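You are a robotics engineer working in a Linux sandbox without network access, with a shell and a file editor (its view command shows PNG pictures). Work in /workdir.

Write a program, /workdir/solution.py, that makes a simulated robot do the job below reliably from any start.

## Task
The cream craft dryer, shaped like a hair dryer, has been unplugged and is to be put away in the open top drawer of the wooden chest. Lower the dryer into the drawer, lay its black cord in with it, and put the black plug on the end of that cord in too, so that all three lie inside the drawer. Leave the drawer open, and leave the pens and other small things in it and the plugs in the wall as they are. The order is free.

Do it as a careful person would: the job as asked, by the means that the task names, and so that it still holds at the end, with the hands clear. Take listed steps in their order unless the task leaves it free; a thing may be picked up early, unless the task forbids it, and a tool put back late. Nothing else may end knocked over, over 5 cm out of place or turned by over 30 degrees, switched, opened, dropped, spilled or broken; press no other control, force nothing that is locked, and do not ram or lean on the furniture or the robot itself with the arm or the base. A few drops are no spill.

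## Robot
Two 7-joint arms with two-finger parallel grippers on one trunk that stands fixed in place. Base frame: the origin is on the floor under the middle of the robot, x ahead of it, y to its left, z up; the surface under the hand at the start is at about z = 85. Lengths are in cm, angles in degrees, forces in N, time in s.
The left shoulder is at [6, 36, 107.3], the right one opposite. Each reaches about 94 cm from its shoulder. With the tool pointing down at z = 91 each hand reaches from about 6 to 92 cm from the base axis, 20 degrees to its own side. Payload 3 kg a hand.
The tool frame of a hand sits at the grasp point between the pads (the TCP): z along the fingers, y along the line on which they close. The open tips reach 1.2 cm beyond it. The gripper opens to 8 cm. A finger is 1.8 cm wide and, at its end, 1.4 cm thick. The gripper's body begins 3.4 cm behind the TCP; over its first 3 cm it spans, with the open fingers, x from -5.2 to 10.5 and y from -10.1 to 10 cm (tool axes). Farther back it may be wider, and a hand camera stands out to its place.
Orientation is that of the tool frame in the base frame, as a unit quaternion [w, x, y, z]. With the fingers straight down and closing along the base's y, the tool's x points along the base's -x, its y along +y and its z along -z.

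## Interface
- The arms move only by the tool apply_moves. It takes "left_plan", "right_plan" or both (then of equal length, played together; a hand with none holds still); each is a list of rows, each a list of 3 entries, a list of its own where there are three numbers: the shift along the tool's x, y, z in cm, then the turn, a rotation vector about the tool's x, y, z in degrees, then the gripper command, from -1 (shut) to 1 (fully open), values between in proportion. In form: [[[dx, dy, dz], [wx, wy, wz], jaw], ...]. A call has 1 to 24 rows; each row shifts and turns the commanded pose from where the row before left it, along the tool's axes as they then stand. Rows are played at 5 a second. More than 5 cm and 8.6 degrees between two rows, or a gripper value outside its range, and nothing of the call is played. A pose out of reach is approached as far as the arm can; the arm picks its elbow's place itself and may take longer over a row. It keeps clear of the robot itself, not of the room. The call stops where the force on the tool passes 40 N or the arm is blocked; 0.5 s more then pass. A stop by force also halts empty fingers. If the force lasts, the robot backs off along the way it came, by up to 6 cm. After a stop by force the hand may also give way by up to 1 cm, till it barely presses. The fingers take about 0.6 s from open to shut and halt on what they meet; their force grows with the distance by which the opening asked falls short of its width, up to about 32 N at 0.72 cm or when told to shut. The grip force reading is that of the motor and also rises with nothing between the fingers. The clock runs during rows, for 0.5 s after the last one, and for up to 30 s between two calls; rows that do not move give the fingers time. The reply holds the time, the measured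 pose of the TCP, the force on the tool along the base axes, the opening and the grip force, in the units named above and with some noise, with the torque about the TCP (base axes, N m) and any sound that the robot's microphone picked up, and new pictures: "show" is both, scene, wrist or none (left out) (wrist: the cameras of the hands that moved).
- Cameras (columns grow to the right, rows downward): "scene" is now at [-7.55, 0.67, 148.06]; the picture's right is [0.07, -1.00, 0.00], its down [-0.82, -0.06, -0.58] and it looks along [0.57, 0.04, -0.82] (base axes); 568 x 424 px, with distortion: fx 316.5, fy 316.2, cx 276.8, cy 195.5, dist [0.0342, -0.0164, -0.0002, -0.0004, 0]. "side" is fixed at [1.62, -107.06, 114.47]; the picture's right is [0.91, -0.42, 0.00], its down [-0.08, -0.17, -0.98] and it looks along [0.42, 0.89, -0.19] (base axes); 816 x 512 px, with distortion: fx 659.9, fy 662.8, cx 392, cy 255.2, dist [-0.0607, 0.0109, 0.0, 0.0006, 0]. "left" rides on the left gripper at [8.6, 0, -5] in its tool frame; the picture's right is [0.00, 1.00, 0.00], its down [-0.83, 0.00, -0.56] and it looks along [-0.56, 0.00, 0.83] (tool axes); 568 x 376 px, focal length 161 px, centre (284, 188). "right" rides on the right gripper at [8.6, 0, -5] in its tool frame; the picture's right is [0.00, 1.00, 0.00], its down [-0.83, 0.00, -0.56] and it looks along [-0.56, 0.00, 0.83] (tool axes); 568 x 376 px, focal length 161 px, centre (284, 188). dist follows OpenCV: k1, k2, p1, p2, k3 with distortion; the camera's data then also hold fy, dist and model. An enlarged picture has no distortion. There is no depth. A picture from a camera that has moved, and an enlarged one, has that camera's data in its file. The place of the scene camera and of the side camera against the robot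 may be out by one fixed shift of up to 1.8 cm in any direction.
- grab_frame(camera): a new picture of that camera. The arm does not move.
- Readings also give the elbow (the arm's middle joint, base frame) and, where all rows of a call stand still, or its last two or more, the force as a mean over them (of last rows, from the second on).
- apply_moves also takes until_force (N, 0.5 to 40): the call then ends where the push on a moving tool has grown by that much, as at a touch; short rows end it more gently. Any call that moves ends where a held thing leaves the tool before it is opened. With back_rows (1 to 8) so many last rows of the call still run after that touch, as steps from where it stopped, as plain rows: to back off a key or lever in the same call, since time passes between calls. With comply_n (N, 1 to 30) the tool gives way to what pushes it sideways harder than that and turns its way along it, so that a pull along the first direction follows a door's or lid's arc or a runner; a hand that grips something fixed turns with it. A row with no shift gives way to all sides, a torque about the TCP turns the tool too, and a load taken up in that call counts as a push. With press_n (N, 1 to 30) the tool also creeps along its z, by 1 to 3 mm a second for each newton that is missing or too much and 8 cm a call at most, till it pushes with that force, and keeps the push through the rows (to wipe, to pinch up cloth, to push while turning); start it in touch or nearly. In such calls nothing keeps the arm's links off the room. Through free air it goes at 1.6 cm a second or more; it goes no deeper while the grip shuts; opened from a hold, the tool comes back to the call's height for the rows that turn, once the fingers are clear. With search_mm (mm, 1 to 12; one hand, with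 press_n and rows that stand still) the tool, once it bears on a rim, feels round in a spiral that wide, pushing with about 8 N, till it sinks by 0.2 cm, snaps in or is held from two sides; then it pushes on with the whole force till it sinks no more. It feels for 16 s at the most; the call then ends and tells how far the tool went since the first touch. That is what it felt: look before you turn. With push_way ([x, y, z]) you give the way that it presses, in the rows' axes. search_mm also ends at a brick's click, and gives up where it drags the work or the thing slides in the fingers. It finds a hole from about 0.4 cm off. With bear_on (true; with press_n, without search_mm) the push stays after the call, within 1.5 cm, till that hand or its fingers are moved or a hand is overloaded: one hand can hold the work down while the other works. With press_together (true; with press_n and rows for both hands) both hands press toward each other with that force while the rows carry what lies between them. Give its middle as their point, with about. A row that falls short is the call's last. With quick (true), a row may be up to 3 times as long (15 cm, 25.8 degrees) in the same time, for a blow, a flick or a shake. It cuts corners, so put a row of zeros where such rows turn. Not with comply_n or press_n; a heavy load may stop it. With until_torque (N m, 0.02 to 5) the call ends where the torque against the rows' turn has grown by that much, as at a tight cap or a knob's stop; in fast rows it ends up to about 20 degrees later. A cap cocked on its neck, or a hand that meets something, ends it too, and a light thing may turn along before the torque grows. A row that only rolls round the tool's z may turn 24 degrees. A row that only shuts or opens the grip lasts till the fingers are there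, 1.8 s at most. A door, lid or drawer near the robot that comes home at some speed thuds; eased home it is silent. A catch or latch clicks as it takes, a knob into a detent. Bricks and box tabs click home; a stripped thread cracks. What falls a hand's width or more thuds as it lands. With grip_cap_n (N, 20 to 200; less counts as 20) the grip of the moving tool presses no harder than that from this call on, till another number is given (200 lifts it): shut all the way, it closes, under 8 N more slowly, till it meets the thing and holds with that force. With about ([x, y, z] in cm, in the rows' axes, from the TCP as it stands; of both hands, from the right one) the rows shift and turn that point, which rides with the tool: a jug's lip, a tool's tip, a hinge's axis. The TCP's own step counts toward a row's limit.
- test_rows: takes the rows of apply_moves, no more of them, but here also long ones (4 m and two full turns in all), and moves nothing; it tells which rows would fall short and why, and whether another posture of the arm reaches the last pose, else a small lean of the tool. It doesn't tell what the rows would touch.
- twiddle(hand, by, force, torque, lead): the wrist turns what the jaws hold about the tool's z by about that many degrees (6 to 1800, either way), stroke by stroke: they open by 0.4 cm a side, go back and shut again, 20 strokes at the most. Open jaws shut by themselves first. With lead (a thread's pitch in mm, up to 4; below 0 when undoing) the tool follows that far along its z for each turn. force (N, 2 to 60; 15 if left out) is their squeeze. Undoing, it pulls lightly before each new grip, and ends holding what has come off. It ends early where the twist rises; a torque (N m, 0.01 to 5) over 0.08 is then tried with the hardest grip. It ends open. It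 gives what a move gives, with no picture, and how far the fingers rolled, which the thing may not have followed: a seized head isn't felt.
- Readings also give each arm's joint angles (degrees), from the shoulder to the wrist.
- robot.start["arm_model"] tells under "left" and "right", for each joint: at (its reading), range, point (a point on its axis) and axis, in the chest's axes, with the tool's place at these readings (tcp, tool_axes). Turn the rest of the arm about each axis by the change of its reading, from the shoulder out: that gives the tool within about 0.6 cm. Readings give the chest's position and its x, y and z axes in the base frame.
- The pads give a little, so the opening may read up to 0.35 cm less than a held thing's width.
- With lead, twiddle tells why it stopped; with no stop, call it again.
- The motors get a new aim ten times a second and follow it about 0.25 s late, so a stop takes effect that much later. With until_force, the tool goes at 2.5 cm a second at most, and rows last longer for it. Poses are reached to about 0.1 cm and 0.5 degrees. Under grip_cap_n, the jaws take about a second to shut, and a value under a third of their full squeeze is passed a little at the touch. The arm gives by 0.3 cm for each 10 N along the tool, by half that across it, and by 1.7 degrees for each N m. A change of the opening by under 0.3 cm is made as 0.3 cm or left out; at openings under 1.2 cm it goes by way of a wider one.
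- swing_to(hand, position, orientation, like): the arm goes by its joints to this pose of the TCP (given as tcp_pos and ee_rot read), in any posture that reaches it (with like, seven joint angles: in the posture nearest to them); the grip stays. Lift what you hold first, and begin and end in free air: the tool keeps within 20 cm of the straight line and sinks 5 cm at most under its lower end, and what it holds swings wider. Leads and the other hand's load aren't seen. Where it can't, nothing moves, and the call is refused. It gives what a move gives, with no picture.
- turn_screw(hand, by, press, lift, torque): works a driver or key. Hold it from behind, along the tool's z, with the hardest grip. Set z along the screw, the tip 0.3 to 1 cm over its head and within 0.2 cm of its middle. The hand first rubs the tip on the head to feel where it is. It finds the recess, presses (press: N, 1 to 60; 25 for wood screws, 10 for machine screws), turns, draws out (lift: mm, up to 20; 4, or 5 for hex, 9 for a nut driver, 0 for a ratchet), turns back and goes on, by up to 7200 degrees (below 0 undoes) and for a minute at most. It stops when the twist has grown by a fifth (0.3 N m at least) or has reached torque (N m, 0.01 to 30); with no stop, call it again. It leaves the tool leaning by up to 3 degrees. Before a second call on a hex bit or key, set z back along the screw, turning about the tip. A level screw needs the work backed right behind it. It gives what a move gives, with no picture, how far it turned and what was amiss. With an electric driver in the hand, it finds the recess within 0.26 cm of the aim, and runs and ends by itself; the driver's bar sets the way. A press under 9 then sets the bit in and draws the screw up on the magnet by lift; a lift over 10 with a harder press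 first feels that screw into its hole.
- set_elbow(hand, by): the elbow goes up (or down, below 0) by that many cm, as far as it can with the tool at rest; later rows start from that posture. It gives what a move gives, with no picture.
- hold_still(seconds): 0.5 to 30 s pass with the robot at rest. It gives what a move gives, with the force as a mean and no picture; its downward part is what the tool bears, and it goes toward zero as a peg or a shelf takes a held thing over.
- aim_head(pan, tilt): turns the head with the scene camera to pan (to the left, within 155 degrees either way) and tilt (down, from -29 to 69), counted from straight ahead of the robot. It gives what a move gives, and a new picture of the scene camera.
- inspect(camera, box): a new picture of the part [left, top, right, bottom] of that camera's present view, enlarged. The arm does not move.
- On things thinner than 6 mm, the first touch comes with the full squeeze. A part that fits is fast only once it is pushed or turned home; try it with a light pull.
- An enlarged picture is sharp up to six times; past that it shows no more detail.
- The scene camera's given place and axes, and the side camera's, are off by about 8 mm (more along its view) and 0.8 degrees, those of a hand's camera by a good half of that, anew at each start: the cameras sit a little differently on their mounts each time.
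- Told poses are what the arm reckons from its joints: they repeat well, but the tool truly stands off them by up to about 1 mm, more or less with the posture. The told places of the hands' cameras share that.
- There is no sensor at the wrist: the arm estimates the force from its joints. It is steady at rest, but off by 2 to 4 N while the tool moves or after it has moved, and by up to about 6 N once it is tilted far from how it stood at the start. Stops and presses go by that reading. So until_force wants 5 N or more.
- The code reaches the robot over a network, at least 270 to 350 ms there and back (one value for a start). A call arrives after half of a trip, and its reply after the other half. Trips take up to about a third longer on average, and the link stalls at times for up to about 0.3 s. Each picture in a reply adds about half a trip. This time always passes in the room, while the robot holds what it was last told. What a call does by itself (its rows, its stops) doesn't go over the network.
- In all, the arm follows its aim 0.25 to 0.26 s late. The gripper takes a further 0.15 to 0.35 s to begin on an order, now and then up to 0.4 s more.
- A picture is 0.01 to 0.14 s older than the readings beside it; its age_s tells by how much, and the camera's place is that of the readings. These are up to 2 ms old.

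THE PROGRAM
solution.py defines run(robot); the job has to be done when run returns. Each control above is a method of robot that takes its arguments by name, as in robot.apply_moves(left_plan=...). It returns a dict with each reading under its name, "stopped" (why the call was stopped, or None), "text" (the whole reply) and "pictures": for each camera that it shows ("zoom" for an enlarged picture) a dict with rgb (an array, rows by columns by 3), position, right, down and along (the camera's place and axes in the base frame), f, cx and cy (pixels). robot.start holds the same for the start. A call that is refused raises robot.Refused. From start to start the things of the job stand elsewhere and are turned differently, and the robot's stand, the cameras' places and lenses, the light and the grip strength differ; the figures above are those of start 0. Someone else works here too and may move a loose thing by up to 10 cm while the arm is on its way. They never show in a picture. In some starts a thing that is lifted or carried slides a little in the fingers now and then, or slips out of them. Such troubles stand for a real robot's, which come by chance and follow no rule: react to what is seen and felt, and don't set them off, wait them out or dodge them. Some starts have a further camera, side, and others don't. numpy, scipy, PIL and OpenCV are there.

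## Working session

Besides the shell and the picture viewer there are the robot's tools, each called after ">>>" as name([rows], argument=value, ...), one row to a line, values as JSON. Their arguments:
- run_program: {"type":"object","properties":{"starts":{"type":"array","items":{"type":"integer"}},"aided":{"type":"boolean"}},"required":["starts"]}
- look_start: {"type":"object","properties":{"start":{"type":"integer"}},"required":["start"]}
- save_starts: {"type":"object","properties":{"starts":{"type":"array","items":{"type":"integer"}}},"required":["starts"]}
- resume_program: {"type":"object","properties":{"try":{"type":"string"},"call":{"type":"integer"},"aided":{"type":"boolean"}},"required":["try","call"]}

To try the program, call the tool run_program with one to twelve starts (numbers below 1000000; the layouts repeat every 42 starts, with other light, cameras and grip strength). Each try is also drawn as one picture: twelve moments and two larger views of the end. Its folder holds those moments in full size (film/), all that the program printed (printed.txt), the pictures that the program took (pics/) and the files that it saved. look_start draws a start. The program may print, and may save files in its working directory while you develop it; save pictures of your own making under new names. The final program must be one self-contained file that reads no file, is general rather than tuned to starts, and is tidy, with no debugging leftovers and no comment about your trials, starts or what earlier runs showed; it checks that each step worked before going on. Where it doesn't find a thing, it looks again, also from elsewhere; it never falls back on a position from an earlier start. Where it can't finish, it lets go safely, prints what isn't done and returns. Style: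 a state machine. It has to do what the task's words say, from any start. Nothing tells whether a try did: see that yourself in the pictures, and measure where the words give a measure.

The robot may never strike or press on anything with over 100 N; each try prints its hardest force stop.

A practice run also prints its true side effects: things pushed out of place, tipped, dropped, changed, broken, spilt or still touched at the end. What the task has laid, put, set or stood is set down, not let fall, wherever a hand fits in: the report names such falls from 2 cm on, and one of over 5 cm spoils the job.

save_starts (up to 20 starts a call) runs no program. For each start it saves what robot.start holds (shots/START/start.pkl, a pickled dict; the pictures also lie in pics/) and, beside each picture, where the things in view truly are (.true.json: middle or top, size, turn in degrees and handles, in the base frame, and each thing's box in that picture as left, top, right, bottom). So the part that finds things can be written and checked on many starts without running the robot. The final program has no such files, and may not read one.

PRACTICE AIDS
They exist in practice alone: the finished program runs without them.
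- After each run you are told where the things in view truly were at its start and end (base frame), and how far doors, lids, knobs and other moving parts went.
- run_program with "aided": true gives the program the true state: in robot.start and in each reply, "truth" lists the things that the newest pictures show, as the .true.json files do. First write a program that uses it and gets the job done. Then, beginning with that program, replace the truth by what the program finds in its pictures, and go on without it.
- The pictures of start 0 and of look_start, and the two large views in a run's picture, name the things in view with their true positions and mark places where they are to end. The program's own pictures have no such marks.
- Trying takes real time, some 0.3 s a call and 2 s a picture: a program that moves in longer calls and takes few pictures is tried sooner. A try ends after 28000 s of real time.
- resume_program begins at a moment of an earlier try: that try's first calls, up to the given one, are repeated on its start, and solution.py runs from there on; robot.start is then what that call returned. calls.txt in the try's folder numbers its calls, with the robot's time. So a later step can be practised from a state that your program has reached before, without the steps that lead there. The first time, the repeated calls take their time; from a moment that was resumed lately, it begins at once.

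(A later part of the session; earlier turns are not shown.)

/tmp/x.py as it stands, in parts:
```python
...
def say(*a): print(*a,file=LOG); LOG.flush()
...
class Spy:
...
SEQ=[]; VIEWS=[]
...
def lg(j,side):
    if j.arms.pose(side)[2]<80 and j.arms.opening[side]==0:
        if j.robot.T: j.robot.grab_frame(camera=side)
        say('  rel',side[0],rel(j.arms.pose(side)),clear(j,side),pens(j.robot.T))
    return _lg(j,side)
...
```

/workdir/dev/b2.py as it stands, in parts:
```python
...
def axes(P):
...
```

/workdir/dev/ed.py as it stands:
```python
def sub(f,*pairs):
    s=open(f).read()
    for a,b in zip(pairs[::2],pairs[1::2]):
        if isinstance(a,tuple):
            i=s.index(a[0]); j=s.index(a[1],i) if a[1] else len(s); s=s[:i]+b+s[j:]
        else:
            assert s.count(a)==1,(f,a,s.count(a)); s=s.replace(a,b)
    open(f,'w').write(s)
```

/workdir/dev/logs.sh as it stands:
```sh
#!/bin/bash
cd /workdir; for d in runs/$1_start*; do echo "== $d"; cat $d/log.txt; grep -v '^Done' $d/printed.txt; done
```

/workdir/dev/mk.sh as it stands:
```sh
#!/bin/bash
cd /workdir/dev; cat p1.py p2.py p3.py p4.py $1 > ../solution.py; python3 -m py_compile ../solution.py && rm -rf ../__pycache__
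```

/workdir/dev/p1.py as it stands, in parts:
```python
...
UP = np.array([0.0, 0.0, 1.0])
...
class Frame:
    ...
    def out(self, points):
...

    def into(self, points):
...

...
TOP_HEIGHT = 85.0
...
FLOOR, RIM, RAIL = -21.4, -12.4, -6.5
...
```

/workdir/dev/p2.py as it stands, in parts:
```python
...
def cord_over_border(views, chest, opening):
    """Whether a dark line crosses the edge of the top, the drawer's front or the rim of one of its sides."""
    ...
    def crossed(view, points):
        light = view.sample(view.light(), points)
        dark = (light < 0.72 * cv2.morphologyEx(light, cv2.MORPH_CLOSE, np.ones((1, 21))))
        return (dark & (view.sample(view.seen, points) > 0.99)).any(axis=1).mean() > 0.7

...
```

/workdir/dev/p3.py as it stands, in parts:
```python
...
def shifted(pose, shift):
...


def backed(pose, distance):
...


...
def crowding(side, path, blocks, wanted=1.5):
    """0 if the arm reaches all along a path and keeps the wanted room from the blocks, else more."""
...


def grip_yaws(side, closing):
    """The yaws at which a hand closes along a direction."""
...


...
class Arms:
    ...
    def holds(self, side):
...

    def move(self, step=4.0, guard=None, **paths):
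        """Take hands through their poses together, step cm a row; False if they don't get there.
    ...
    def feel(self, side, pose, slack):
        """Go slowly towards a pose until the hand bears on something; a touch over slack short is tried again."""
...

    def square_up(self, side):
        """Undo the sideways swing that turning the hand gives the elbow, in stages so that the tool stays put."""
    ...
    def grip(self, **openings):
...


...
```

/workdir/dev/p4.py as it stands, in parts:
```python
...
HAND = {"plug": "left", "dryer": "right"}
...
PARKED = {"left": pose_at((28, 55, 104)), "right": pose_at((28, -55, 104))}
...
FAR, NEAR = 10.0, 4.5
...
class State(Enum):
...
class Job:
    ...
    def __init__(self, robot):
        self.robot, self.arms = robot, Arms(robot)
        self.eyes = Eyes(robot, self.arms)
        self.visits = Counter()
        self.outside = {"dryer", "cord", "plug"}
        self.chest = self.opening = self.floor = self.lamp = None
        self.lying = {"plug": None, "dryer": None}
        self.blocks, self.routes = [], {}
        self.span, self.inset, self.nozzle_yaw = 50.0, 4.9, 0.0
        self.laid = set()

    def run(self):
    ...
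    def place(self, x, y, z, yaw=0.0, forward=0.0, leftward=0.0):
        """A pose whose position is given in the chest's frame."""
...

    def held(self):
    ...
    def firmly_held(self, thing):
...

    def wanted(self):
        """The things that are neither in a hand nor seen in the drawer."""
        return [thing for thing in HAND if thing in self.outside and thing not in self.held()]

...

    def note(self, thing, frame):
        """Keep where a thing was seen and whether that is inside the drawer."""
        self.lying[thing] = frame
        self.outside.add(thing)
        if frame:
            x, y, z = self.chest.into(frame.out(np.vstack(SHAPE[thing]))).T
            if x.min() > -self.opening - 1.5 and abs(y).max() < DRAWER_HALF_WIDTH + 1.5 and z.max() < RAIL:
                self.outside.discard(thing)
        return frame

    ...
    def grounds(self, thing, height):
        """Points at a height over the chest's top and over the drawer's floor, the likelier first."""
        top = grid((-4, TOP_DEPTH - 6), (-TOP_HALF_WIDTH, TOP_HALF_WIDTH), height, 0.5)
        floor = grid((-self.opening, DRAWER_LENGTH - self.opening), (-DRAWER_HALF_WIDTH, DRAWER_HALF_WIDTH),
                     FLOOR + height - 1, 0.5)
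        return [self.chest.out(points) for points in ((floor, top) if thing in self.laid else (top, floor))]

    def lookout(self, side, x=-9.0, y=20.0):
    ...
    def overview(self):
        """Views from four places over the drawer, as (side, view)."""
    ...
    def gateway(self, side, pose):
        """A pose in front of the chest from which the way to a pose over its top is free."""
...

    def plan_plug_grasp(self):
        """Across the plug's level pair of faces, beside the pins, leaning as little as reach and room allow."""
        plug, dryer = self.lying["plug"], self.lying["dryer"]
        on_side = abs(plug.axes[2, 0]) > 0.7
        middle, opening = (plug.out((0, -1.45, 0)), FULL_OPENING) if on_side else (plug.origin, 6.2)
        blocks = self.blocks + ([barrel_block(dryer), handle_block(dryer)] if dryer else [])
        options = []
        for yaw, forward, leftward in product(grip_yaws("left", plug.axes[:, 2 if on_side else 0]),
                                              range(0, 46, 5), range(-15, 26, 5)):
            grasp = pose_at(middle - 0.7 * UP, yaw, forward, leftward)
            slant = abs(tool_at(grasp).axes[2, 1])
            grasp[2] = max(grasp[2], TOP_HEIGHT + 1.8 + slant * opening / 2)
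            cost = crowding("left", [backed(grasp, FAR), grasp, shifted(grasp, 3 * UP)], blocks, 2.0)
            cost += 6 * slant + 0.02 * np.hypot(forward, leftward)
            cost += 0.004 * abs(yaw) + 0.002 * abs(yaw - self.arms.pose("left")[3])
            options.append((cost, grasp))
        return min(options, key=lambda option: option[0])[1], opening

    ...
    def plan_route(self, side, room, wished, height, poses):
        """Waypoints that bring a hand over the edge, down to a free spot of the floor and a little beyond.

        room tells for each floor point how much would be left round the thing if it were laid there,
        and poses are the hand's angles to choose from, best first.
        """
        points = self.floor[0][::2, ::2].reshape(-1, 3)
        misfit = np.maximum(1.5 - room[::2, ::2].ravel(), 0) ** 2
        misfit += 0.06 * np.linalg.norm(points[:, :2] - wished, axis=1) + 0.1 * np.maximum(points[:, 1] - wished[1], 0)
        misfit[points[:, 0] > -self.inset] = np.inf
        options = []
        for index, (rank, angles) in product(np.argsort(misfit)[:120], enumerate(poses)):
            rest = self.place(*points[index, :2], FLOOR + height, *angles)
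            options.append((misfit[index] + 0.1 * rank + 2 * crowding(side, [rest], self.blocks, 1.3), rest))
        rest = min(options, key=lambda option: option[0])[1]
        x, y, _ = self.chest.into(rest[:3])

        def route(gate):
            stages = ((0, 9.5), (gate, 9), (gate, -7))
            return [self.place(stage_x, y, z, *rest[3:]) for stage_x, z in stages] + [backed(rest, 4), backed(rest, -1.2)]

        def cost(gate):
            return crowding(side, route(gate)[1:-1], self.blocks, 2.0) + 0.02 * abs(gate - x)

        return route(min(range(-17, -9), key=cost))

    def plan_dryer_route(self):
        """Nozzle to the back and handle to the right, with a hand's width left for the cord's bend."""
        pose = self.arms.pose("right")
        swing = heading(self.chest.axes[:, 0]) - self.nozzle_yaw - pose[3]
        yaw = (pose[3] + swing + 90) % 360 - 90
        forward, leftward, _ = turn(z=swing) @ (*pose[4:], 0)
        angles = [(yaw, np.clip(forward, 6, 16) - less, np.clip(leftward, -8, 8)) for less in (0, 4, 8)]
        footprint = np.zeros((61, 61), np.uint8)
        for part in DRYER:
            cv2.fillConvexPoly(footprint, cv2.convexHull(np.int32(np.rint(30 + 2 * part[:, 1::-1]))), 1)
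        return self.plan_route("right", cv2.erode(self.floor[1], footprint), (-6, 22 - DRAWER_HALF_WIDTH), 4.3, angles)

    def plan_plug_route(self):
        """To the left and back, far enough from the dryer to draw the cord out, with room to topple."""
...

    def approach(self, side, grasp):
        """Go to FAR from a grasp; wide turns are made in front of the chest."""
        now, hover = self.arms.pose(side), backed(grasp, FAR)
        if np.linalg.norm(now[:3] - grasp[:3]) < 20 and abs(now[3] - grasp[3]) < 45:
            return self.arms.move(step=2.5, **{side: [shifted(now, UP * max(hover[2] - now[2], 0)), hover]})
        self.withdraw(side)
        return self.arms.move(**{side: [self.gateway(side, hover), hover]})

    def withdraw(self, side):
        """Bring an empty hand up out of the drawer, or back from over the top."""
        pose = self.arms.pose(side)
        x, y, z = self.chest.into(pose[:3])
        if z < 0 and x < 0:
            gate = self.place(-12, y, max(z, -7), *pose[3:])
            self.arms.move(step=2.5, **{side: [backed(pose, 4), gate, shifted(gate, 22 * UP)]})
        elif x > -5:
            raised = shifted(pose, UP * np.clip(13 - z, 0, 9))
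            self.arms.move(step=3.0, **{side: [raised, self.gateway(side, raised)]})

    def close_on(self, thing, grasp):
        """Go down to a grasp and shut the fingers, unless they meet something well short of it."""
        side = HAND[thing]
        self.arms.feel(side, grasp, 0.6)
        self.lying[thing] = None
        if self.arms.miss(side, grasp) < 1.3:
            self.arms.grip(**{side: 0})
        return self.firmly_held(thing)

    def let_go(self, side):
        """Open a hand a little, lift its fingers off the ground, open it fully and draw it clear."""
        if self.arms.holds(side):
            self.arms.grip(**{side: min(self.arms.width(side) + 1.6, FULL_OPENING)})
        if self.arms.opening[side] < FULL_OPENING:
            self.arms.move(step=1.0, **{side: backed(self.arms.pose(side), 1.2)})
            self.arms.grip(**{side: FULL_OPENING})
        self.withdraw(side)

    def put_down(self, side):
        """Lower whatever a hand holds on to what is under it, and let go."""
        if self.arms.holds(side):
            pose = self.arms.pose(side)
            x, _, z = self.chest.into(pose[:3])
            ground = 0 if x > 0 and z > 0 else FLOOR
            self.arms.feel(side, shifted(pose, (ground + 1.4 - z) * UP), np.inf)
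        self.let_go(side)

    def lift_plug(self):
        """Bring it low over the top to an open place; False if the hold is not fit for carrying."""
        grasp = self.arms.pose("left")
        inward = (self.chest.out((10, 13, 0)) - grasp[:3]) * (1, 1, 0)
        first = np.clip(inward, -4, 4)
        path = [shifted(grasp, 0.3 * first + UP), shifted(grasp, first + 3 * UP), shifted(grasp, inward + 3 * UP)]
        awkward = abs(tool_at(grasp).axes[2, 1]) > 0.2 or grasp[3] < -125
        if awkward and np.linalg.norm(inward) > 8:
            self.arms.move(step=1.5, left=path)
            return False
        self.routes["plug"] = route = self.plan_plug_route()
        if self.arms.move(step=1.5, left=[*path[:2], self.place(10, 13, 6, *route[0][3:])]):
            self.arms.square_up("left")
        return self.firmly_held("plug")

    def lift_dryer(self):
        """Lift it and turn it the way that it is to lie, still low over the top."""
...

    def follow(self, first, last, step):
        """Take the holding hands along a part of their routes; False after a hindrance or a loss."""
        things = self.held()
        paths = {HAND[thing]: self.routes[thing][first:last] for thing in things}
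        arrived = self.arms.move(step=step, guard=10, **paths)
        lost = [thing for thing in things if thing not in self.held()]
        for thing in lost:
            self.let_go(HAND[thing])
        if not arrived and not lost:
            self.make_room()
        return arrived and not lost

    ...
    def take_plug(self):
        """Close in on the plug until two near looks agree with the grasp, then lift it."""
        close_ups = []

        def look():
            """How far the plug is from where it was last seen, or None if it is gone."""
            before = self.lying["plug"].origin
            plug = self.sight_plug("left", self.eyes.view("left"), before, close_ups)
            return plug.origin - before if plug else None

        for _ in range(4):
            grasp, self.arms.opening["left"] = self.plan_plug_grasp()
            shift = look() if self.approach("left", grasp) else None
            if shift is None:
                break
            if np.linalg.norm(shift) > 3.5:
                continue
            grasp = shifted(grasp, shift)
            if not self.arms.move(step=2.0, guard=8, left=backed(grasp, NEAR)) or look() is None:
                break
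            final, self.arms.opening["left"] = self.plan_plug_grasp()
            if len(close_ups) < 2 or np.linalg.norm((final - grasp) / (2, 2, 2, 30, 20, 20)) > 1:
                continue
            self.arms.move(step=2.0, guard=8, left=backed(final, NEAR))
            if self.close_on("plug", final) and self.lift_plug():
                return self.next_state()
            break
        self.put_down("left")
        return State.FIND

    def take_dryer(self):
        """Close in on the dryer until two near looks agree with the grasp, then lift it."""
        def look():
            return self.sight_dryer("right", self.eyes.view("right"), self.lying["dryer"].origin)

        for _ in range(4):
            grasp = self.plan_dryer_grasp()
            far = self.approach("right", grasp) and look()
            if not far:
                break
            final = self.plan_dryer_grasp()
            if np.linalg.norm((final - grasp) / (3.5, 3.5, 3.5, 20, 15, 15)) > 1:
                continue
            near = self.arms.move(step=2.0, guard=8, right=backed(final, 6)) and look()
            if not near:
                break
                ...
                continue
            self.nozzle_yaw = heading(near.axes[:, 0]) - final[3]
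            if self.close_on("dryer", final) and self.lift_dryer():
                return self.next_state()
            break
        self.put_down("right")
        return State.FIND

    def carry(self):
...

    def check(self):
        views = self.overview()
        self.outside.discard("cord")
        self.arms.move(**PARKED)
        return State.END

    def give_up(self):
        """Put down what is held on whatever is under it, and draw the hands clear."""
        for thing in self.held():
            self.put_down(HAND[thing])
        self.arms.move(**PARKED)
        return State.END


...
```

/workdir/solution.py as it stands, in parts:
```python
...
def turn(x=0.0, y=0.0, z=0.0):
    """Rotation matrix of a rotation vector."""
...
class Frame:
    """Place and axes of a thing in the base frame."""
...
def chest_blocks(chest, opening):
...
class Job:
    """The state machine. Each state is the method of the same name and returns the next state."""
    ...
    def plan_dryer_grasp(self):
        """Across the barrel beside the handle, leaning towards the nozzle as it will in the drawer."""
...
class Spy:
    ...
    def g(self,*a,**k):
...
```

```bash
cd /workdir/dev; cp p?.py dbg.py old/; cat > /tmp/e.py <<'EOF'
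import sys; sys.path.insert(0,'/workdir/dev')
from ed import sub
sub('p2.py','''        dark = (light < 0.72 * cv2.morphologyEx(light, cv2.MORPH_CLOSE, np.ones((1, 21))))
''','''        dark = light < 0.62 * cv2.morphologyEx(light, cv2.MORPH_CLOSE, np.ones((1, 21)))
''')
sub('p4.py',
'''        self.laid = set()
''','''        self.laid, self.left_over_drawer = set(), set()
''',
('    def wanted(self):','    def note('),'''    def ground(self, position):
        """Height of what is under a point: the chest's top or the drawer's floor."""
        x, _, z = self.chest.into(position)
        return TOP_HEIGHT + (0 if x > 0 and z > 0 else FLOOR)

    def wanted(self):
        """The things that are neither in a hand nor were set down in the drawer and seen there."""
        return [thing for thing in HAND if thing not in self.held() and thing not in self.laid - self.outside]

    def next_state(self):
        wanted = self.wanted()
        if self.held():
            wanted = [thing for thing in wanted if thing in self.outside]
        for thing in wanted:
            return State["TAKE_" + thing.upper()] if self.lying[thing] else State.FIND
        return State.CARRY if self.held() else State.CHECK

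''',
'''        return [self.chest.out(points) for points in ((floor, top) if thing in self.laid else (top, floor))]
''','''        order = (floor, top) if HAND[thing] in self.left_over_drawer else (top, floor)
        return [self.chest.out(points) for points in order]
''',
'''    def plan_plug_grasp(self):''','''    def way_in(self, side, pose):
        """Waypoints from high in front of the chest, down past its edge, to a pose in the drawer."""
        x, y, z = self.chest.into(pose[:3])
        options = []
        for gate, depth in product(range(-17, -9), (-7, -11, -15)):
            way = [self.place(gate, y, height, *pose[3:]) for height in (9, max(depth, z))] + [pose]
            options.append((crowding(side, way, self.blocks, 2.0) + 0.02 * (abs(gate - x) - depth), way))
        return min(options, key=lambda option: option[0])[1]

    def within_reach(self, thing, grasp):
        """Whether a thing is to be taken with a grasp; one in the drawer stays if no hand fits in there."""
        side = HAND[thing]
        if thing in self.outside:
            return True
        way = self.way_in(side, backed(grasp, FAR)) + [grasp]
        if self.visits[State["TAKE_" + thing.upper()]] < 6 and crowding(side, way, self.blocks, 1.2) < 0.2:
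            return True
        self.laid.add(thing)
        return False

    def plan_plug_grasp(self):''',
'''        options = []
        for yaw, forward, leftward in product(grip_yaws("left", plug.axes[:, 2 if on_side else 0]),
                                              range(0, 46, 5), range(-15, 26, 5)):
''','''        ground = TOP_HEIGHT + (0 if middle[2] > TOP_HEIGHT else FLOOR)
        options = []
        for yaw, forward, leftward in product(grip_yaws("left", plug.axes[:, 2 if on_side else 0]),
                                              range(-10, 46, 5), range(-15, 26, 5)):
''',
'TOP_HEIGHT + 1.8 + slant','ground + 1.8 + slant',
('        x, y, _ = self.chest.into(rest[:3])\n','    def plan_dryer_route'),'''        way = self.way_in(side, backed(rest, 4))
        over_top = self.chest.into(self.arms.pose(side)[:3])[0] > -5 and self.arms.pose(side)[2] > TOP_HEIGHT
        edge = self.place(0, self.chest.into(rest[:3])[1], 9.5, *rest[3:]) if over_top else way[0]
        return [edge, *way, backed(rest, -1.2)]

''',
('    def approach(self','    def close_on'),'''    def approach(self, side, grasp):
        """Go to FAR from a grasp; wide turns are made in front of the chest."""
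        now, hover = self.arms.pose(side), backed(grasp, FAR)
        near = np.linalg.norm(now[:3] - grasp[:3]) < 20 and abs(now[3] - grasp[3]) < 45
        if near and (grasp[2] > TOP_HEIGHT or np.linalg.norm(now[:3] - hover[:3]) < 7):
            return self.arms.move(step=2.5, **{side: [shifted(now, UP * max(hover[2] - now[2], 0)), hover]})
        self.withdraw(side)
        if grasp[2] > TOP_HEIGHT:
            return self.arms.move(**{side: [self.gateway(side, hover), hover]})
        way = self.way_in(side, hover)
        self.arms.move(**{side: shifted(way[0], 8 * UP)})
        self.arms.square_up(side)
        return self.arms.move(step=2.0, guard=10, **{side: way})

    def withdraw(self, side):
        """Bring an empty hand up out of the drawer, or back from over the top."""
        pose = self.arms.pose(side)
        x, y, z = self.chest.into(pose[:3])
        if z < 0 and x < 0:
            way = self.way_in(side, backed(pose, 4))
            self.arms.move(step=2.5, **{side: [*way[::-1], shifted(way[0], 6 * UP)]})
        elif x > -5:
            raised = shifted(pose, UP * np.clip(13 - z, 0, 9))
            self.arms.move(step=3.0, **{side: [raised, self.gateway(side, raised)]})

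''',
'''        self.lying[thing] = None
        if self.arms.miss''','''        self.note(thing, None)
        self.laid.discard(thing)
        if self.arms.miss''',
'''        if self.arms.holds(side):
            self.arms.grip(**{side: min(''','''        if self.ground(self.arms.pose(side)[:3]) < TOP_HEIGHT:
            self.left_over_drawer.add(side)
        if self.arms.holds(side):
            self.arms.grip(**{side: min(''',
('            x, _, z = self.chest.into(pose[:3])\n            ground = 0','        self.let_go(side)\n\n    def lift_plug'),'''            self.arms.feel(side, shifted(pose, (self.ground(pose[:3]) + 1.4 - pose[2]) * UP), np.inf)
''',
'''    def follow(self''','''    def lift_out(self, thing):
        """Raise a thing from the drawer's floor up past the edge, and its end of the cord with it."""
        side = HAND[thing]
        self.routes[thing] = route = self.plan_plug_route() if thing == "plug" else self.plan_dryer_route()
        way = self.way_in(side, backed(self.arms.pose(side), 4))
        if not self.arms.move(step=2.0, guard=10, **{side: [*way[::-1], route[0]]}):
            return False
        self.arms.square_up(side)
        return self.firmly_held(thing)

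    def follow(self''',
'''            grasp, self.arms.opening["left"] = self.plan_plug_grasp()
            shift =''','''            grasp, self.arms.opening["left"] = self.plan_plug_grasp()
            if not self.within_reach("plug", grasp):
                break
            shift =''',
'''            if self.close_on("plug", final) and self.lift_plug():
                return self.next_state()
            break
        self.put_down("left")
        return State.FIND
''','''            if self.close_on("plug", final) and (self.lift_plug() if final[2] > TOP_HEIGHT else self.lift_out("plug")):
                return self.next_state()
            break
        return self.back_off("plug")
''',
'''            far = self.approach("right", grasp) and look()
''','''            far = self.within_reach("dryer", grasp) and self.approach("right", grasp) and look()
''',
'''            if self.close_on("dryer", final) and self.lift_dryer():
                return self.next_state()
            break
        self.put_down("right")
        return State.FIND
''','''            if self.close_on("dryer", final) and (self.lift_dryer() if final[2] > TOP_HEIGHT
                                                  else self.lift_out("dryer")):
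                return self.next_state()
            break
        return self.back_off("dryer")
''',
'''    def lift_plug(self):''','''    def back_off(self, thing):
        """Leave a thing that was not taken, to be looked for afresh."""
        self.put_down(HAND[thing])
        self.note(thing, None)
        return self.next_state()

    def lift_plug(self):''',
('    def check(self):','    def give_up'),'''    def check(self):
        """Both ends have been seen in the drawer; if the cord hangs out of it, lay one of them again."""
        if cord_over_border([view for _, view in self.overview()], self.chest, self.opening):
            self.laid.discard("plug" if self.visits[State.CHECK] % 2 else "dryer")
            self.withdraw("left")
            return self.next_state() if self.visits[State.CHECK] < 4 else State.GIVE_UP
        self.outside.discard("cord")
        self.arms.move(**PARKED)
        return State.END

''')
sub('p4.py','''            self.withdraw("left")
''','')
EOF
python3 /tmp/e.py && ./mk.sh && cat t12.py | head -14
```

```text
exec(open('../solution.py').read())
import pickle,types
V=pickle.load(open('../runs/021_start13/views.pkl','rb'))['views']
class A:
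    def pose(s,side): return s.p
j=Job.__new__(Job); j.arms=A(); j.arms.p=PARKED['left']; j.span=50; j.nozzle_yaw=0; j.opening=26
j.floor=floor_room([View(*a) for h,a in V[0][0]],Frame(*V[-1][1]),26)
for O in ((0,0,0),(5,0,0),(0,10,0),(5,10,0)):
    j.chest=Frame(np.add(O,(55,10,85)),np.eye(3)); j.lamp=Frame(np.add(O,(91,40,85)),np.eye(3)); j.blocks=chest_blocks(j.chest,26)+lamp_blocks(j.lamp)
    print(O)
    for P in ((32,17,2.2),(25,20,2.2)):
        out=[]
        for yaw in range(0,180,30):
            j.lying={'plug':Frame(j.chest.out(P),turn(z=yaw)),'dryer':None}; g,_=j.plan_plug_grasp()
```

```bash
cd /workdir/dev; cat > t14.py <<'EOF'
exec(open('../solution.py').read())
import pickle,time
class A:
    def pose(s,side): return PARKED[side]
j=Job.__new__(Job); j.arms=A(); j.opening=26; j.outside=set(); j.visits=Counter(); j.laid=set()
j.chest=Frame((55,15,85),np.eye(3)); j.blocks=chest_blocks(j.chest,26)
t=time.time()
for x in (-21,-17,-13,-9,-5,-2):
    out=[]
    for yaw in range(0,180,30):
        j.lying={'plug':Frame(j.chest.out((x,20,FLOOR+1.9)),turn(z=yaw)),'dryer':None}; g,_=j.plan_plug_grasp()
        out.append('%d(%.0f %.0f %.0f)'%(j.within_reach('plug',g),*g[3:]))
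    o2=[]
    for yaw in (-60,-30,0,30,60):
        j.lying={'dryer':Frame(j.chest.out((x,-17,FLOOR+3.7)),turn(z=yaw))}; g=j.plan_dryer_grasp(); o2.append('%d'%j.within_reach('dryer',g))
    print(x,*out,'dryer',*o2)
print((time.time()-t)/66)
EOF
python3 t14.py
```

```text
-21 0(-90 -10 0) 0(-60 -10 -15) 0(-30 0 0) 1(-180 -10 -10) 0(-150 -10 -5) 0(-120 -10 15) dryer 0 0 0 0 0
-17 0(-90 -10 0) 0(-60 -10 15) 0(-30 -10 0) 1(-180 -10 0) 1(-150 -10 -5) 0(-120 -10 -15) dryer 0 1 1 0 0
-13 1(-90 0 -5) 1(-60 5 -10) 1(-30 -10 5) 1(0 -5 0) 1(30 -10 -5) 1(-120 -5 -10) dryer 1 1 1 1 1
-9 1(-90 10 -5) 1(-60 10 -15) 1(-30 0 0) 1(0 0 0) 1(30 0 0) 1(-120 15 25) dryer 1 1 1 1 1
-5 1(-90 30 25) 1(-60 25 -15) 1(-30 15 -10) 1(0 10 0) 1(30 35 20) 1(-120 20 25) dryer 1 1 1 1 1
-2 1(-90 45 25) 1(-60 40 -15) 1(-30 25 -15) 1(0 20 0) 1(30 25 15) 1(-120 30 25) dryer 0 1 1 1 1
0.3077463706334432
```

```bash
cd /workdir/dev; cat > e6.py <<'EOF'

_ga=Spy.__getattr__
def ga(s,n):
    f=_ga(s,n)
    def g(**k):
        if n=='apply_moves' and J.visits[State.LOWER]==1 and 'done' not in SEQ and 'left_plan' in k and 'right_plan' in k:
            SEQ.append('done'); h=int(abs(s.start['left_tcp_pos'][0])*100); side='left' if h%3 else 'right'; m=1+h%7
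            f(**{a:(b[:m] if 'plan' in a else b) for a,b in k.items()})
            o=f(**{side+'_plan':[[[0,0,0],[0,0,0],1]]*3+[[[0,0,0],[0,0,0],-1]]*3}); say('  TEST DROP',side,m)
            return dict(o,stopped='test')
        return f(**k)
    return g
Spy.__getattr__=ga
EOF
cat dbg.py e6.py > /tmp/x.py; ./mk.sh /tmp/x.py; sed -i "s/clear(j,side),/'',/" dbg.py; cat dbg.py e6.py > /tmp/x.py; ./mk.sh /tmp/x.py
```

```text
(no output)
```

>>> run_program(starts=[27,28,29,32,34,39], aided=true)

```text
start 27: the program ran to its end; ended at 198 s after 78 calls; force stops 0; side effects: none; picture: runs/030_start27/film.png
truly, at the start (base frame, cm): craft dryer middle [77.5, -5.1, 90.9], turned 0.0 degrees; top craft chest drawer inside top [49.2, 20.0, 63.6], turned -90.0 degrees; craft dryer cord middle [63.9, 14.3, 86.9]; craft dryer plug middle [59.9, 41.6, 86.9], turned 92.0 degrees; rubber stamp middle [65.0, 60.0, 88.9], turned 0.0 degrees; desk fan speed dial middle [78.3, -49.0, 89.7], turned to 0.0 degrees (shut 0.0, open 120.0); desk lamp middle [80.9, 50.0, 107.8], turned -90.0 degrees; desk fan vanes middle [81.1, -49.0, 111.5], turned to 0.0 degrees (shut 0.0, open 180.0); paint palette middle [72.8, -81.0, 85.2], turned -85.0 degrees; desk fan middle [85.3, -49.0, 104.9], turned -90.0 degrees
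truly, at the end (base frame, cm): craft dryer middle [49.3, -2.2, 67.2], turned -1.0 degrees; top craft chest drawer inside top [49.2, 20.0, 63.6], turned -90.0 degrees; craft dryer cord middle [44.8, 18.1, 64.0]; craft dryer plug middle [49.5, 44.0, 65.5], turned 91.0 degrees; rubber stamp middle [65.0, 60.0, 88.9], turned 0.0 degrees; pencil middle [37.4, 42.6, 63.9], turned -109.0 degrees
truly, parts that move: desk fan speed dial turns from 0 (shut) to 120 (open) degrees: 0 at the start, 0 to 0 on the way, 0 at the end; desk fan vanes turns from 0 (shut) to 180 (open) degrees: 0 at the start, 0 to 0 on the way, 0 at the end; light box power button slides from 0 (shut) to 2 (open) mm: -0 at the start, -0 to -0 on the way, -0 at the end; dryer switch slides from 0 (shut) to 14 (open) mm: 0 at the start, 0 to 0 on the way, 0 at the end; top craft chest drawer slides from 0 (shut) to 393 (open) mm: 300 at the start, 300 to 300 on the way, 300 at the end; desk lamp switch slides from 0 (shut) to 2 (open) mm: -0 at the start, -0 to -0 on the way, -0 at the end; middle craft chest drawer slides from 0 (shut) to 393 (open) mm: 0 at the start, 0 to 0 on the way, 0 at the end
Done: the dryer, its cord and its plug lie inside the drawer.

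start 28: the program ran to its end; ended at 235 s after 92 calls; force stops 0; side effects: dryer was dropped, not set down; craft dryer was let fall 21 cm into its place; picture: runs/030_start28/film.png
truly, at the start (base frame, cm): craft dryer middle [77.5, -10.1, 90.9], turned 0.0 degrees; top craft chest drawer inside top [49.2, 15.0, 63.6], turned -90.0 degrees; craft dryer cord middle [60.9, 6.8, 86.7]; craft dryer plug middle [66.9, 32.5, 87.1], turned -147.0 degrees; light box power button middle [63.8, -19.5, 87.2], slid to -0.0 (shut 0.0, open 0.2); dryer switch middle [73.8, -12.8, 91.5], slid to 0.0 (shut 0.0, open 1.4); light box middle [77.8, -3.0, 86.1], turned -90.0 degrees; rubber stamp middle [65.0, 55.0, 88.9], turned 0.0 degrees; desk fan vanes middle [81.1, -54.0, 111.5], turned to 0.0 degrees (shut 0.0, open 180.0); desk lamp middle [80.9, 45.0, 107.8], turned -90.0 degrees; desk fan speed dial middle [78.3, -54.0, 89.7], turned to 0.0 degrees (shut 0.0, open 120.0); light box plug middle [103.8, -19.0, 100.0], turned -90.0 degrees
truly, at the end (base frame, cm): craft dryer middle [49.6, -7.4, 67.2], turned 0.0 degrees; top craft chest drawer inside top [49.2, 15.0, 63.6], turned -90.0 degrees; craft dryer cord middle [38.1, 9.9, 64.2]; craft dryer plug middle [49.0, 38.1, 65.6], turned -139.0 degrees; rubber stamp middle [65.0, 55.0, 88.9], turned 0.0 degrees
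truly, parts that move: light box power button slides from 0 (shut) to 2 (open) mm: -0 at the start, -0 to -0 on the way, -0 at the end; dryer switch slides from 0 (shut) to 14 (open) mm: 0 at the start, 0 to 0 on the way, 0 at the end; desk fan vanes turns from 0 (shut) to 180 (open) degrees: 0 at the start, 0 to 0 on the way, 0 at the end; desk fan speed dial turns from 0 (shut) to 120 (open) degrees: 0 at the start, 0 to 0 on the way, 0 at the end; top craft chest drawer slides from 0 (shut) to 393 (open) mm: 300 at the start, 300 to 300 on the way, 300 at the end; desk lamp switch slides from 0 (shut) to 2 (open) mm: -0 at the start, -0 to -0 on the way, -0 at the end; middle craft chest drawer slides from 0 (shut) to 393 (open) mm: 0 at the start, 0 to 0 on the way, 0 at the end
Done: the dryer, its cord and its plug lie inside the drawer.

start 29: the program ran to its end; ended at 219 s after 88 calls; force stops 0; side effects: dryer plug was dropped, not set down; craft dryer plug was let fall 14 cm into its place; picture: runs/030_start29/film.png
truly, at the start (base frame, cm): craft dryer middle [77.5, -5.1, 90.9], turned 0.0 degrees; top craft chest drawer inside top [49.2, 20.0, 63.6], turned -90.0 degrees; craft dryer cord middle [58.5, 9.5, 85.1]; craft dryer plug middle [63.8, 31.7, 87.0], turned -155.0 degrees; rubber stamp middle [65.0, 60.0, 88.9], turned 0.0 degrees; desk fan vanes middle [81.1, -49.0, 111.5], turned to 0.0 degrees (shut 0.0, open 180.0); desk lamp middle [80.9, 50.0, 107.8], turned -90.0 degrees; desk fan speed dial middle [78.3, -49.0, 89.7], turned to 0.0 degrees (shut 0.0, open 120.0)
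truly, at the end (base frame, cm): craft dryer middle [48.0, -2.2, 67.2], turned -16.0 degrees; top craft chest drawer inside top [49.2, 20.0, 63.6], turned -90.0 degrees; craft dryer cord middle [35.5, 18.3, 64.2]; craft dryer plug middle [48.7, 43.2, 65.6], turned -155.0 degrees; rubber stamp middle [65.0, 60.0, 88.9], turned 0.0 degrees; pencil middle [39.1, 41.6, 63.9], turned -119.0 degrees
truly, parts that move: desk fan vanes turns from 0 (shut) to 180 (open) degrees: 0 at the start, 0 to 0 on the way, 0 at the end; desk fan speed dial turns from 0 (shut) to 120 (open) degrees: 0 at the start, 0 to 0 on the way, 0 at the end; light box power button slides from 0 (shut) to 2 (open) mm: -0 at the start, -0 to -0 on the way, -0 at the end; dryer switch slides from 0 (shut) to 14 (open) mm: 0 at the start, 0 to 0 on the way, 0 at the end; top craft chest drawer slides from 0 (shut) to 393 (open) mm: 300 at the start, 300 to 300 on the way, 300 at the end; desk lamp switch slides from 0 (shut) to 2 (open) mm: -0 at the start, -0 to -0 on the way, -0 at the end; middle craft chest drawer slides from 0 (shut) to 393 (open) mm: 0 at the start, 0 to 0 on the way, 0 at the end
Done: the dryer, its cord and its plug lie inside the drawer.

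start 32: the program ran to its end; ended at 195 s after 78 calls; force stops 0; side effects: dryer was dropped, not set down; craft dryer was let fall 14 cm into its place; picture: runs/030_start32/film.png
truly, at the start (base frame, cm): craft dryer middle [77.5, -10.1, 90.9], turned 0.0 degrees; top craft chest drawer inside top [49.2, 15.0, 63.6], turned -90.0 degrees; craft dryer cord middle [58.5, 1.9, 84.9]; craft dryer plug middle [62.7, 22.0, 87.1], turned 61.0 degrees; light box power button middle [63.8, -19.5, 87.2], slid to -0.0 (shut 0.0, open 0.2); dryer switch middle [73.8, -12.8, 91.5], slid to 0.0 (shut 0.0, open 1.4); light box middle [77.8, -3.0, 86.1], turned -90.0 degrees; rubber stamp middle [65.0, 55.0, 88.9], turned 0.0 degrees; eraser middle [51.9, -12.1, 64.1], turned -91.0 degrees
truly, at the end (base frame, cm): craft dryer middle [49.6, -8.5, 67.2], turned 1.0 degrees; top craft chest drawer inside top [49.2, 15.0, 63.6], turned -90.0 degrees; craft dryer cord middle [39.2, 8.6, 64.8]; craft dryer plug middle [48.7, 34.0, 65.4], turned 103.0 degrees; rubber stamp middle [65.0, 55.0, 88.9], turned 0.0 degrees
truly, parts that move: light box power button slides from 0 (shut) to 2 (open) mm: -0 at the start, -0 to -0 on the way, -0 at the end; dryer switch slides from 0 (shut) to 14 (open) mm: 0 at the start, 0 to 0 on the way, 0 at the end; top craft chest drawer slides from 0 (shut) to 393 (open) mm: 300 at the start, 300 to 300 on the way, 300 at the end; desk lamp switch slides from 0 (shut) to 2 (open) mm: -0 at the start, -0 to -0 on the way, -0 at the end; middle craft chest drawer slides from 0 (shut) to 393 (open) mm: 0 at the start, 0 to 0 on the way, 0 at the end
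Done: the dryer, its cord and its plug lie inside the drawer.

start 34: the program ran to its end; ended at 201 s after 80 calls; force stops 0; side effects: none; picture: runs/030_start34/film.png
truly, at the start (base frame, cm): craft dryer middle [77.5, -15.1, 90.9], turned 0.0 degrees; top craft chest drawer inside top [49.2, 10.0, 63.6], turned -90.0 degrees; craft dryer cord middle [66.7, 1.5, 87.0]; craft dryer plug middle [71.1, 22.9, 86.9], turned 119.0 degrees; light box power button middle [63.8, -24.5, 87.2], slid to -0.0 (shut 0.0, open 0.2); dryer switch middle [73.8, -17.8, 91.5], slid to 0.0 (shut 0.0, open 1.4); desk lamp middle [80.9, 40.0, 107.8], turned -90.0 degrees; rubber stamp middle [65.0, 50.0, 88.9], turned 0.0 degrees; light box middle [77.8, -8.0, 86.1], turned -90.0 degrees; desk lamp switch middle [88.1, 35.3, 87.2], slid to -0.0 (shut 0.0, open 0.2); eraser middle [51.9, -17.1, 64.1], turned -91.0 degrees; desk lamp plug middle [103.8, 16.0, 100.0], turned -90.0 degrees; desk lamp cord middle [98.8, 20.9, 87.7]
truly, at the end (base frame, cm): craft dryer middle [47.1, -11.6, 67.2], turned -32.0 degrees; top craft chest drawer inside top [49.2, 10.0, 63.6], turned -90.0 degrees; craft dryer cord middle [40.4, 11.3, 64.2]; craft dryer plug middle [48.7, 33.3, 65.5], turned 106.0 degrees; rubber stamp middle [65.0, 50.0, 88.9], turned 0.0 degrees
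truly, parts that move: light box power button slides from 0 (shut) to 2 (open) mm: -0 at the start, -0 to -0 on the way, -0 at the end; dryer switch slides from 0 (shut) to 14 (open) mm: 0 at the start, 0 to 0 on the way, 0 at the end; desk lamp switch slides from 0 (shut) to 2 (open) mm: -0 at the start, -0 to -0 on the way, -0 at the end; top craft chest drawer slides from 0 (shut) to 393 (open) mm: 300 at the start, 300 to 300 on the way, 300 at the end; middle craft chest drawer slides from 0 (shut) to 393 (open) mm: 0 at the start, 0 to 0 on the way, 0 at the end
Done: the dryer, its cord and its plug lie inside the drawer.

start 39: the program ran to its end; ended at 249 s after 100 calls; force stops 0; side effects: none; picture: runs/030_start39/film.png
truly, at the start (base frame, cm): craft dryer middle [77.5, -10.1, 90.9], turned 0.0 degrees; top craft chest drawer inside top [49.2, 15.0, 63.6], turned -90.0 degrees; craft dryer cord middle [69.5, 8.4, 87.1]; craft dryer plug middle [79.3, 27.9, 86.9], turned 146.0 degrees; dryer switch middle [73.8, -12.8, 91.5], slid to 0.0 (shut 0.0, open 1.4); light box power button middle [63.8, -19.5, 87.2], slid to -0.0 (shut 0.0, open 0.2); light box middle [77.8, -3.0, 86.1], turned -90.0 degrees; rubber stamp middle [65.0, 55.0, 88.9], turned 0.0 degrees; desk lamp middle [80.9, 45.0, 107.8], turned -90.0 degrees; desk fan vanes middle [81.1, -54.0, 111.5], turned to 0.0 degrees (shut 0.0, open 180.0); light box plug middle [103.8, -19.0, 100.0], turned -90.0 degrees; light box cord middle [100.0, -14.0, 87.8]; desk fan speed dial middle [78.3, -54.0, 89.7], turned to 0.0 degrees (shut 0.0, open 120.0); desk fan middle [85.3, -54.0, 104.9], turned -90.0 degrees; desk lamp switch middle [88.1, 40.3, 87.2],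 slid to -0.0 (shut 0.0, open 0.2)
truly, at the end (base frame, cm): craft dryer middle [48.5, -7.1, 67.2], turned 1.0 degrees; top craft chest drawer inside top [49.2, 15.0, 63.6], turned -90.0 degrees; craft dryer cord middle [39.2, 12.1, 64.5]; craft dryer plug middle [48.4, 38.9, 65.5], turned -153.0 degrees; rubber stamp middle [65.0, 55.0, 88.9], turned 0.0 degrees
truly, parts that move: dryer switch slides from 0 (shut) to 14 (open) mm: 0 at the start, 0 to 0 on the way, 0 at the end; light box power button slides from 0 (shut) to 2 (open) mm: -0 at the start, -0 to -0 on the way, -0 at the end; desk fan vanes turns from 0 (shut) to 180 (open) degrees: 0 at the start, 0 to 0 on the way, 0 at the end; desk fan speed dial turns from 0 (shut) to 120 (open) degrees: 0 at the start, 0 to 0 on the way, 0 at the end; desk lamp switch slides from 0 (shut) to 2 (open) mm: -0 at the start, -0 to -0 on the way, -0 at the end; top craft chest drawer slides from 0 (shut) to 393 (open) mm: 300 at the start, 300 to 300 on the way, 300 at the end; middle craft chest drawer slides from 0 (shut) to 393 (open) mm: 0 at the start, 0 to 0 on the way, 0 at the end
Done: the dryer, its cord and its plug lie inside the drawer.
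```

```bash
cd /workdir/dev; ./logs.sh 030
```

```text
== runs/030_start27
  plug (5.6 21.9 1.9|15 15 5) off [ 0.8  0.3 -0. ] w 3.58 
  dryer (22.6 -20.2 6.6|-1 10 0) off [ 0.1 -0.   0.4] w 7.18 
  TEST DROP left 5
  rel r (-5.5 -17.3 -17.1|0 10 0)   pencil1 3.4 12;
  plug (-12.9 24.2 -19.6|2 -5 0) off [-0.1  0.1 -0.1] w 3.58 
  rel l (-5.7 23.7 -19.5|2 4 -0)   pencil1 3.4 12;
  d p SURVEY@13 p p TAKE_P@23 d d TAKE_D@30 CARRY@31 done LOWER@36 LOWER@37 SET_DO@42 p FIND@45 p p TAKE_P@57 d FIND@59 CARRY@60 LOWER@61 SET_DO@68 p FIND@71 CHECK@78 t=198
  END pencil1 3.4 12; cordtop 65.6 plug (-5.4 23.8 -19.5|) ok
== runs/030_start28
  plug (11.9 17.5 2.0|-57 -5 10) off [ 0.1 -0.  -0.1] w 3.56 
  dryer (22.6 -20.1 6.5|-1 10 0) off [0.3 0.  0.3] w 7.16 
  TEST DROP right 2
  rel l (-5.7 22.7 -19.6|-15 4 0)   pencil0 1.5 4;
  dryer (-7.6 -20.5 -16.8|-7 10 0) off [ 0.1 -0.   0.6] w 7.16 
  STOP 59 146.8 stopped in row 4 (right hand): the held thing left the tool; ('r', [-9.0, -20.6, -10.2], [0.2, -0.1, 2.4], 2.2)
  rel r (-9.0 -20.6 -10.3|-6 10 0)   pencil1 0.4 2; pencil0 1.8 -4;
  dryer (-7.6 -20.9 -16.9|-5 10 0) off [0.2 0.  0.6] w 7.2 
  rel r (-5.5 -17.2 -17.0|0 10 1)   pencil1 2.0 18; pencil0 1.0 6;
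  d p SURVEY@13 p p TAKE_P@24 d d TAKE_D@31 CARRY@32 done LOWER@37 LOWER@38 SET_DO@45 p FIND@48 d FIND@50 d d TAKE_D@64 d FIND@66 d d TAKE_D@76 CARRY@77 LOWER@78 SET_DO@83 d FIND@85 CHECK@92 t=234
  END pencil1 2.0 18; pencil0 1.0 6; cordtop 65.6 plug (-6.1 23.1 -19.4|) ok
== runs/030_start29
  plug (8.6 11.9 1.8|-65 0 0) off [ 0.   0.  -0.2] w 3.55 
  dryer (22.3 -19.8 6.5|-0 10 0) off [0.1 0.  0.3] w 7.18 
  TEST DROP left 7
  rel r (-5.9 -17.2 -17.1|-0 10 0)   pencil1 1.5 2;
  plug (-9.3 28.2 -19.6|-28 0 0) off [-0.   0.2 -0.3] w 3.94 
  rel l (-5.9 23.7 -19.5|-15 4 -0)   pencil1 1.5 2; pencil0 0.9 1;
  d p SURVEY@13 p p TAKE_P@24 d d TAKE_D@31 CARRY@32 done LOWER@38 LOWER@39 SET_DO@44 p FIND@47 p p p p TAKE_P@67 d FIND@69 CARRY@70 LOWER@71 SET_DO@78 p FIND@81 CHECK@88 t=219
  END pencil1 1.5 2; pencil0 0.9 1; cordtop 65.9 plug (-6.5 23.3 -19.4|) ok
== runs/030_start32
  plug (7.7 7.0 2.1|-33 0 0) off [ 0.2 -0.1 -0. ] w 3.6 
  dryer (22.3 -19.8 6.4|-1 10 0) off [0.2 0.1 0.2] w 7.17 
  TEST DROP right 6
  rel l (-5.8 23.7 -18.0|-15 4 0)   pencil0 1.5 6;
  dryer (-4.8 -18.4 -16.9|-14 10 -4) off [-0.   0.   0.5] w 7.19 
  rel r (-5.9 -18.2 -16.9|0 11 -1)   pencil0 1.5 6;
  d p SURVEY@13 p p TAKE_P@23 d d TAKE_D@30 CARRY@31 done LOWER@37 LOWER@38 SET_DO@47 p FIND@50 d FIND@52 d d TAKE_D@62 CARRY@63 LOWER@64 SET_DO@69 d FIND@71 CHECK@78 t=195
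  END pencil0 1.5 6; cordtop 67.2 plug (-6.5 19.2 -19.6|) ok
== runs/030_start34
  plug (16.6 13.5 1.8|29 0 0) off [ 0.5  0.4 -0.1] w 3.57 
  dryer (22.3 -19.7 6.6|-1 10 0) off [-0.   0.   0.4] w 7.2 
  TEST DROP left 1
  rel r (-5.9 -17.3 -17.1|-0 10 0)  
  plug (-8.9 15.7 -19.6|39 0 0) off [ 0.6  0.5 -0.1] w 3.57 
  rel l (-5.9 23.8 -19.5|15 4 0)  
  d p SURVEY@13 p p TAKE_P@24 d d TAKE_D@31 CARRY@32 done LOWER@37 LOWER@38 SET_DO@43 p FIND@46 p p TAKE_P@59 d FIND@61 CARRY@62 LOWER@63 SET_DO@70 p FIND@73 CHECK@80 t=201
  END cordtop 65.6 plug (-6.4 23.7 -19.5|) ok
== runs/030_start39
  plug (24.6 13.3 1.8|56 0 0) off [ 0.3  0.6 -0.1] w 3.56 
  dryer (22.4 -20.3 6.4|-1 10 0) off [0.2 0.  0.2] w 7.19 
  TEST DROP left 2
  rel r (-6.7 -17.3 -17.3|-0 10 0)   pencil1 0.5 9;
  STOP 56 142.2 stopped in row 12 (left hand): the arm was blocked (forearm  ('l', [-10.7, 21.2, -18.0], [-1.6, 1.4, -0.7], 6.14)
  plug (-9.7 21.1 -19.1|-84 10 -10) off [0.1 0.3 0.4] w 6.14 MISSED
  STOP 72 182.8 stopped in row 12 (left hand): the arm was blocked (forearm  ('l', [-9.9, 21.3, -18.4], [-3.7, 1.0, 0.6], 6.14)
  plug (-9.7 21.1 -19.1|-84 10 -10) off [-0.   0.3  0.4] w 3.76 
  rel l (-5.8 23.7 -18.3|-15 4 -0)   pencil1 0.5 9; pencil0 1.3 6;
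  d p SURVEY@13 p p TAKE_P@24 d d TAKE_D@31 CARRY@32 done LOWER@37 LOWER@38 SET_DO@43 p FIND@46 p p TAKE_P@60 p FIND@63 p p TAKE_P@77 d FIND@79 CARRY@80 LOWER@81 SET_DO@90 p FIND@93 CHECK@100 t=249
  END pencil1 0.5 9; pencil0 0.8 6; cordtop 65.8 plug (-6.7 23.7 -19.5|) ok
```

```bash
cd /workdir; ls; ls dev; cat dev/mk.sh; wc -l dev/p?.py dev/dbg.py
```

```text
dev
pics
runs
shots
solution.py
start0
A.png
B.png
C.png
b2.py
base.py
c1.py
calib.py
col.py
d1.py
dbg.py
e1.py
e2.py
e3.py
e4.py
e5.py
e6.py
ed.py
ends.py
fits.py
geo.py
h1.py
head.py
k1.py
k2.py
logs.sh
m0.png
m1.png
m2.png
mk.sh
mont.py
n1.py
old
ortho.py
p1.py
p2.py
p3.py
p4.py
pads.py
pads2.py
proto.py
proto2.py
show.py
sum.sh
t.png
t0.py
t1.py
t10.py
t11.py
t12.py
t13.py
t14.py
t2.py
t3.py
t4.py
t5.py
t6.py
t7.py
t8.py
t9.py
tab.py
tile.py
u.png
v1.py
y1.py
y2.py
y3.py
#!/bin/bash
cd /workdir/dev; cat p1.py p2.py p3.py p4.py $1 > ../solution.py; python3 -m py_compile ../solution.py && rm -rf ../__pycache__
  230 dev/p1.py
  174 dev/p2.py
  232 dev/p3.py
  508 dev/p4.py
   82 dev/dbg.py
 1226 total
```

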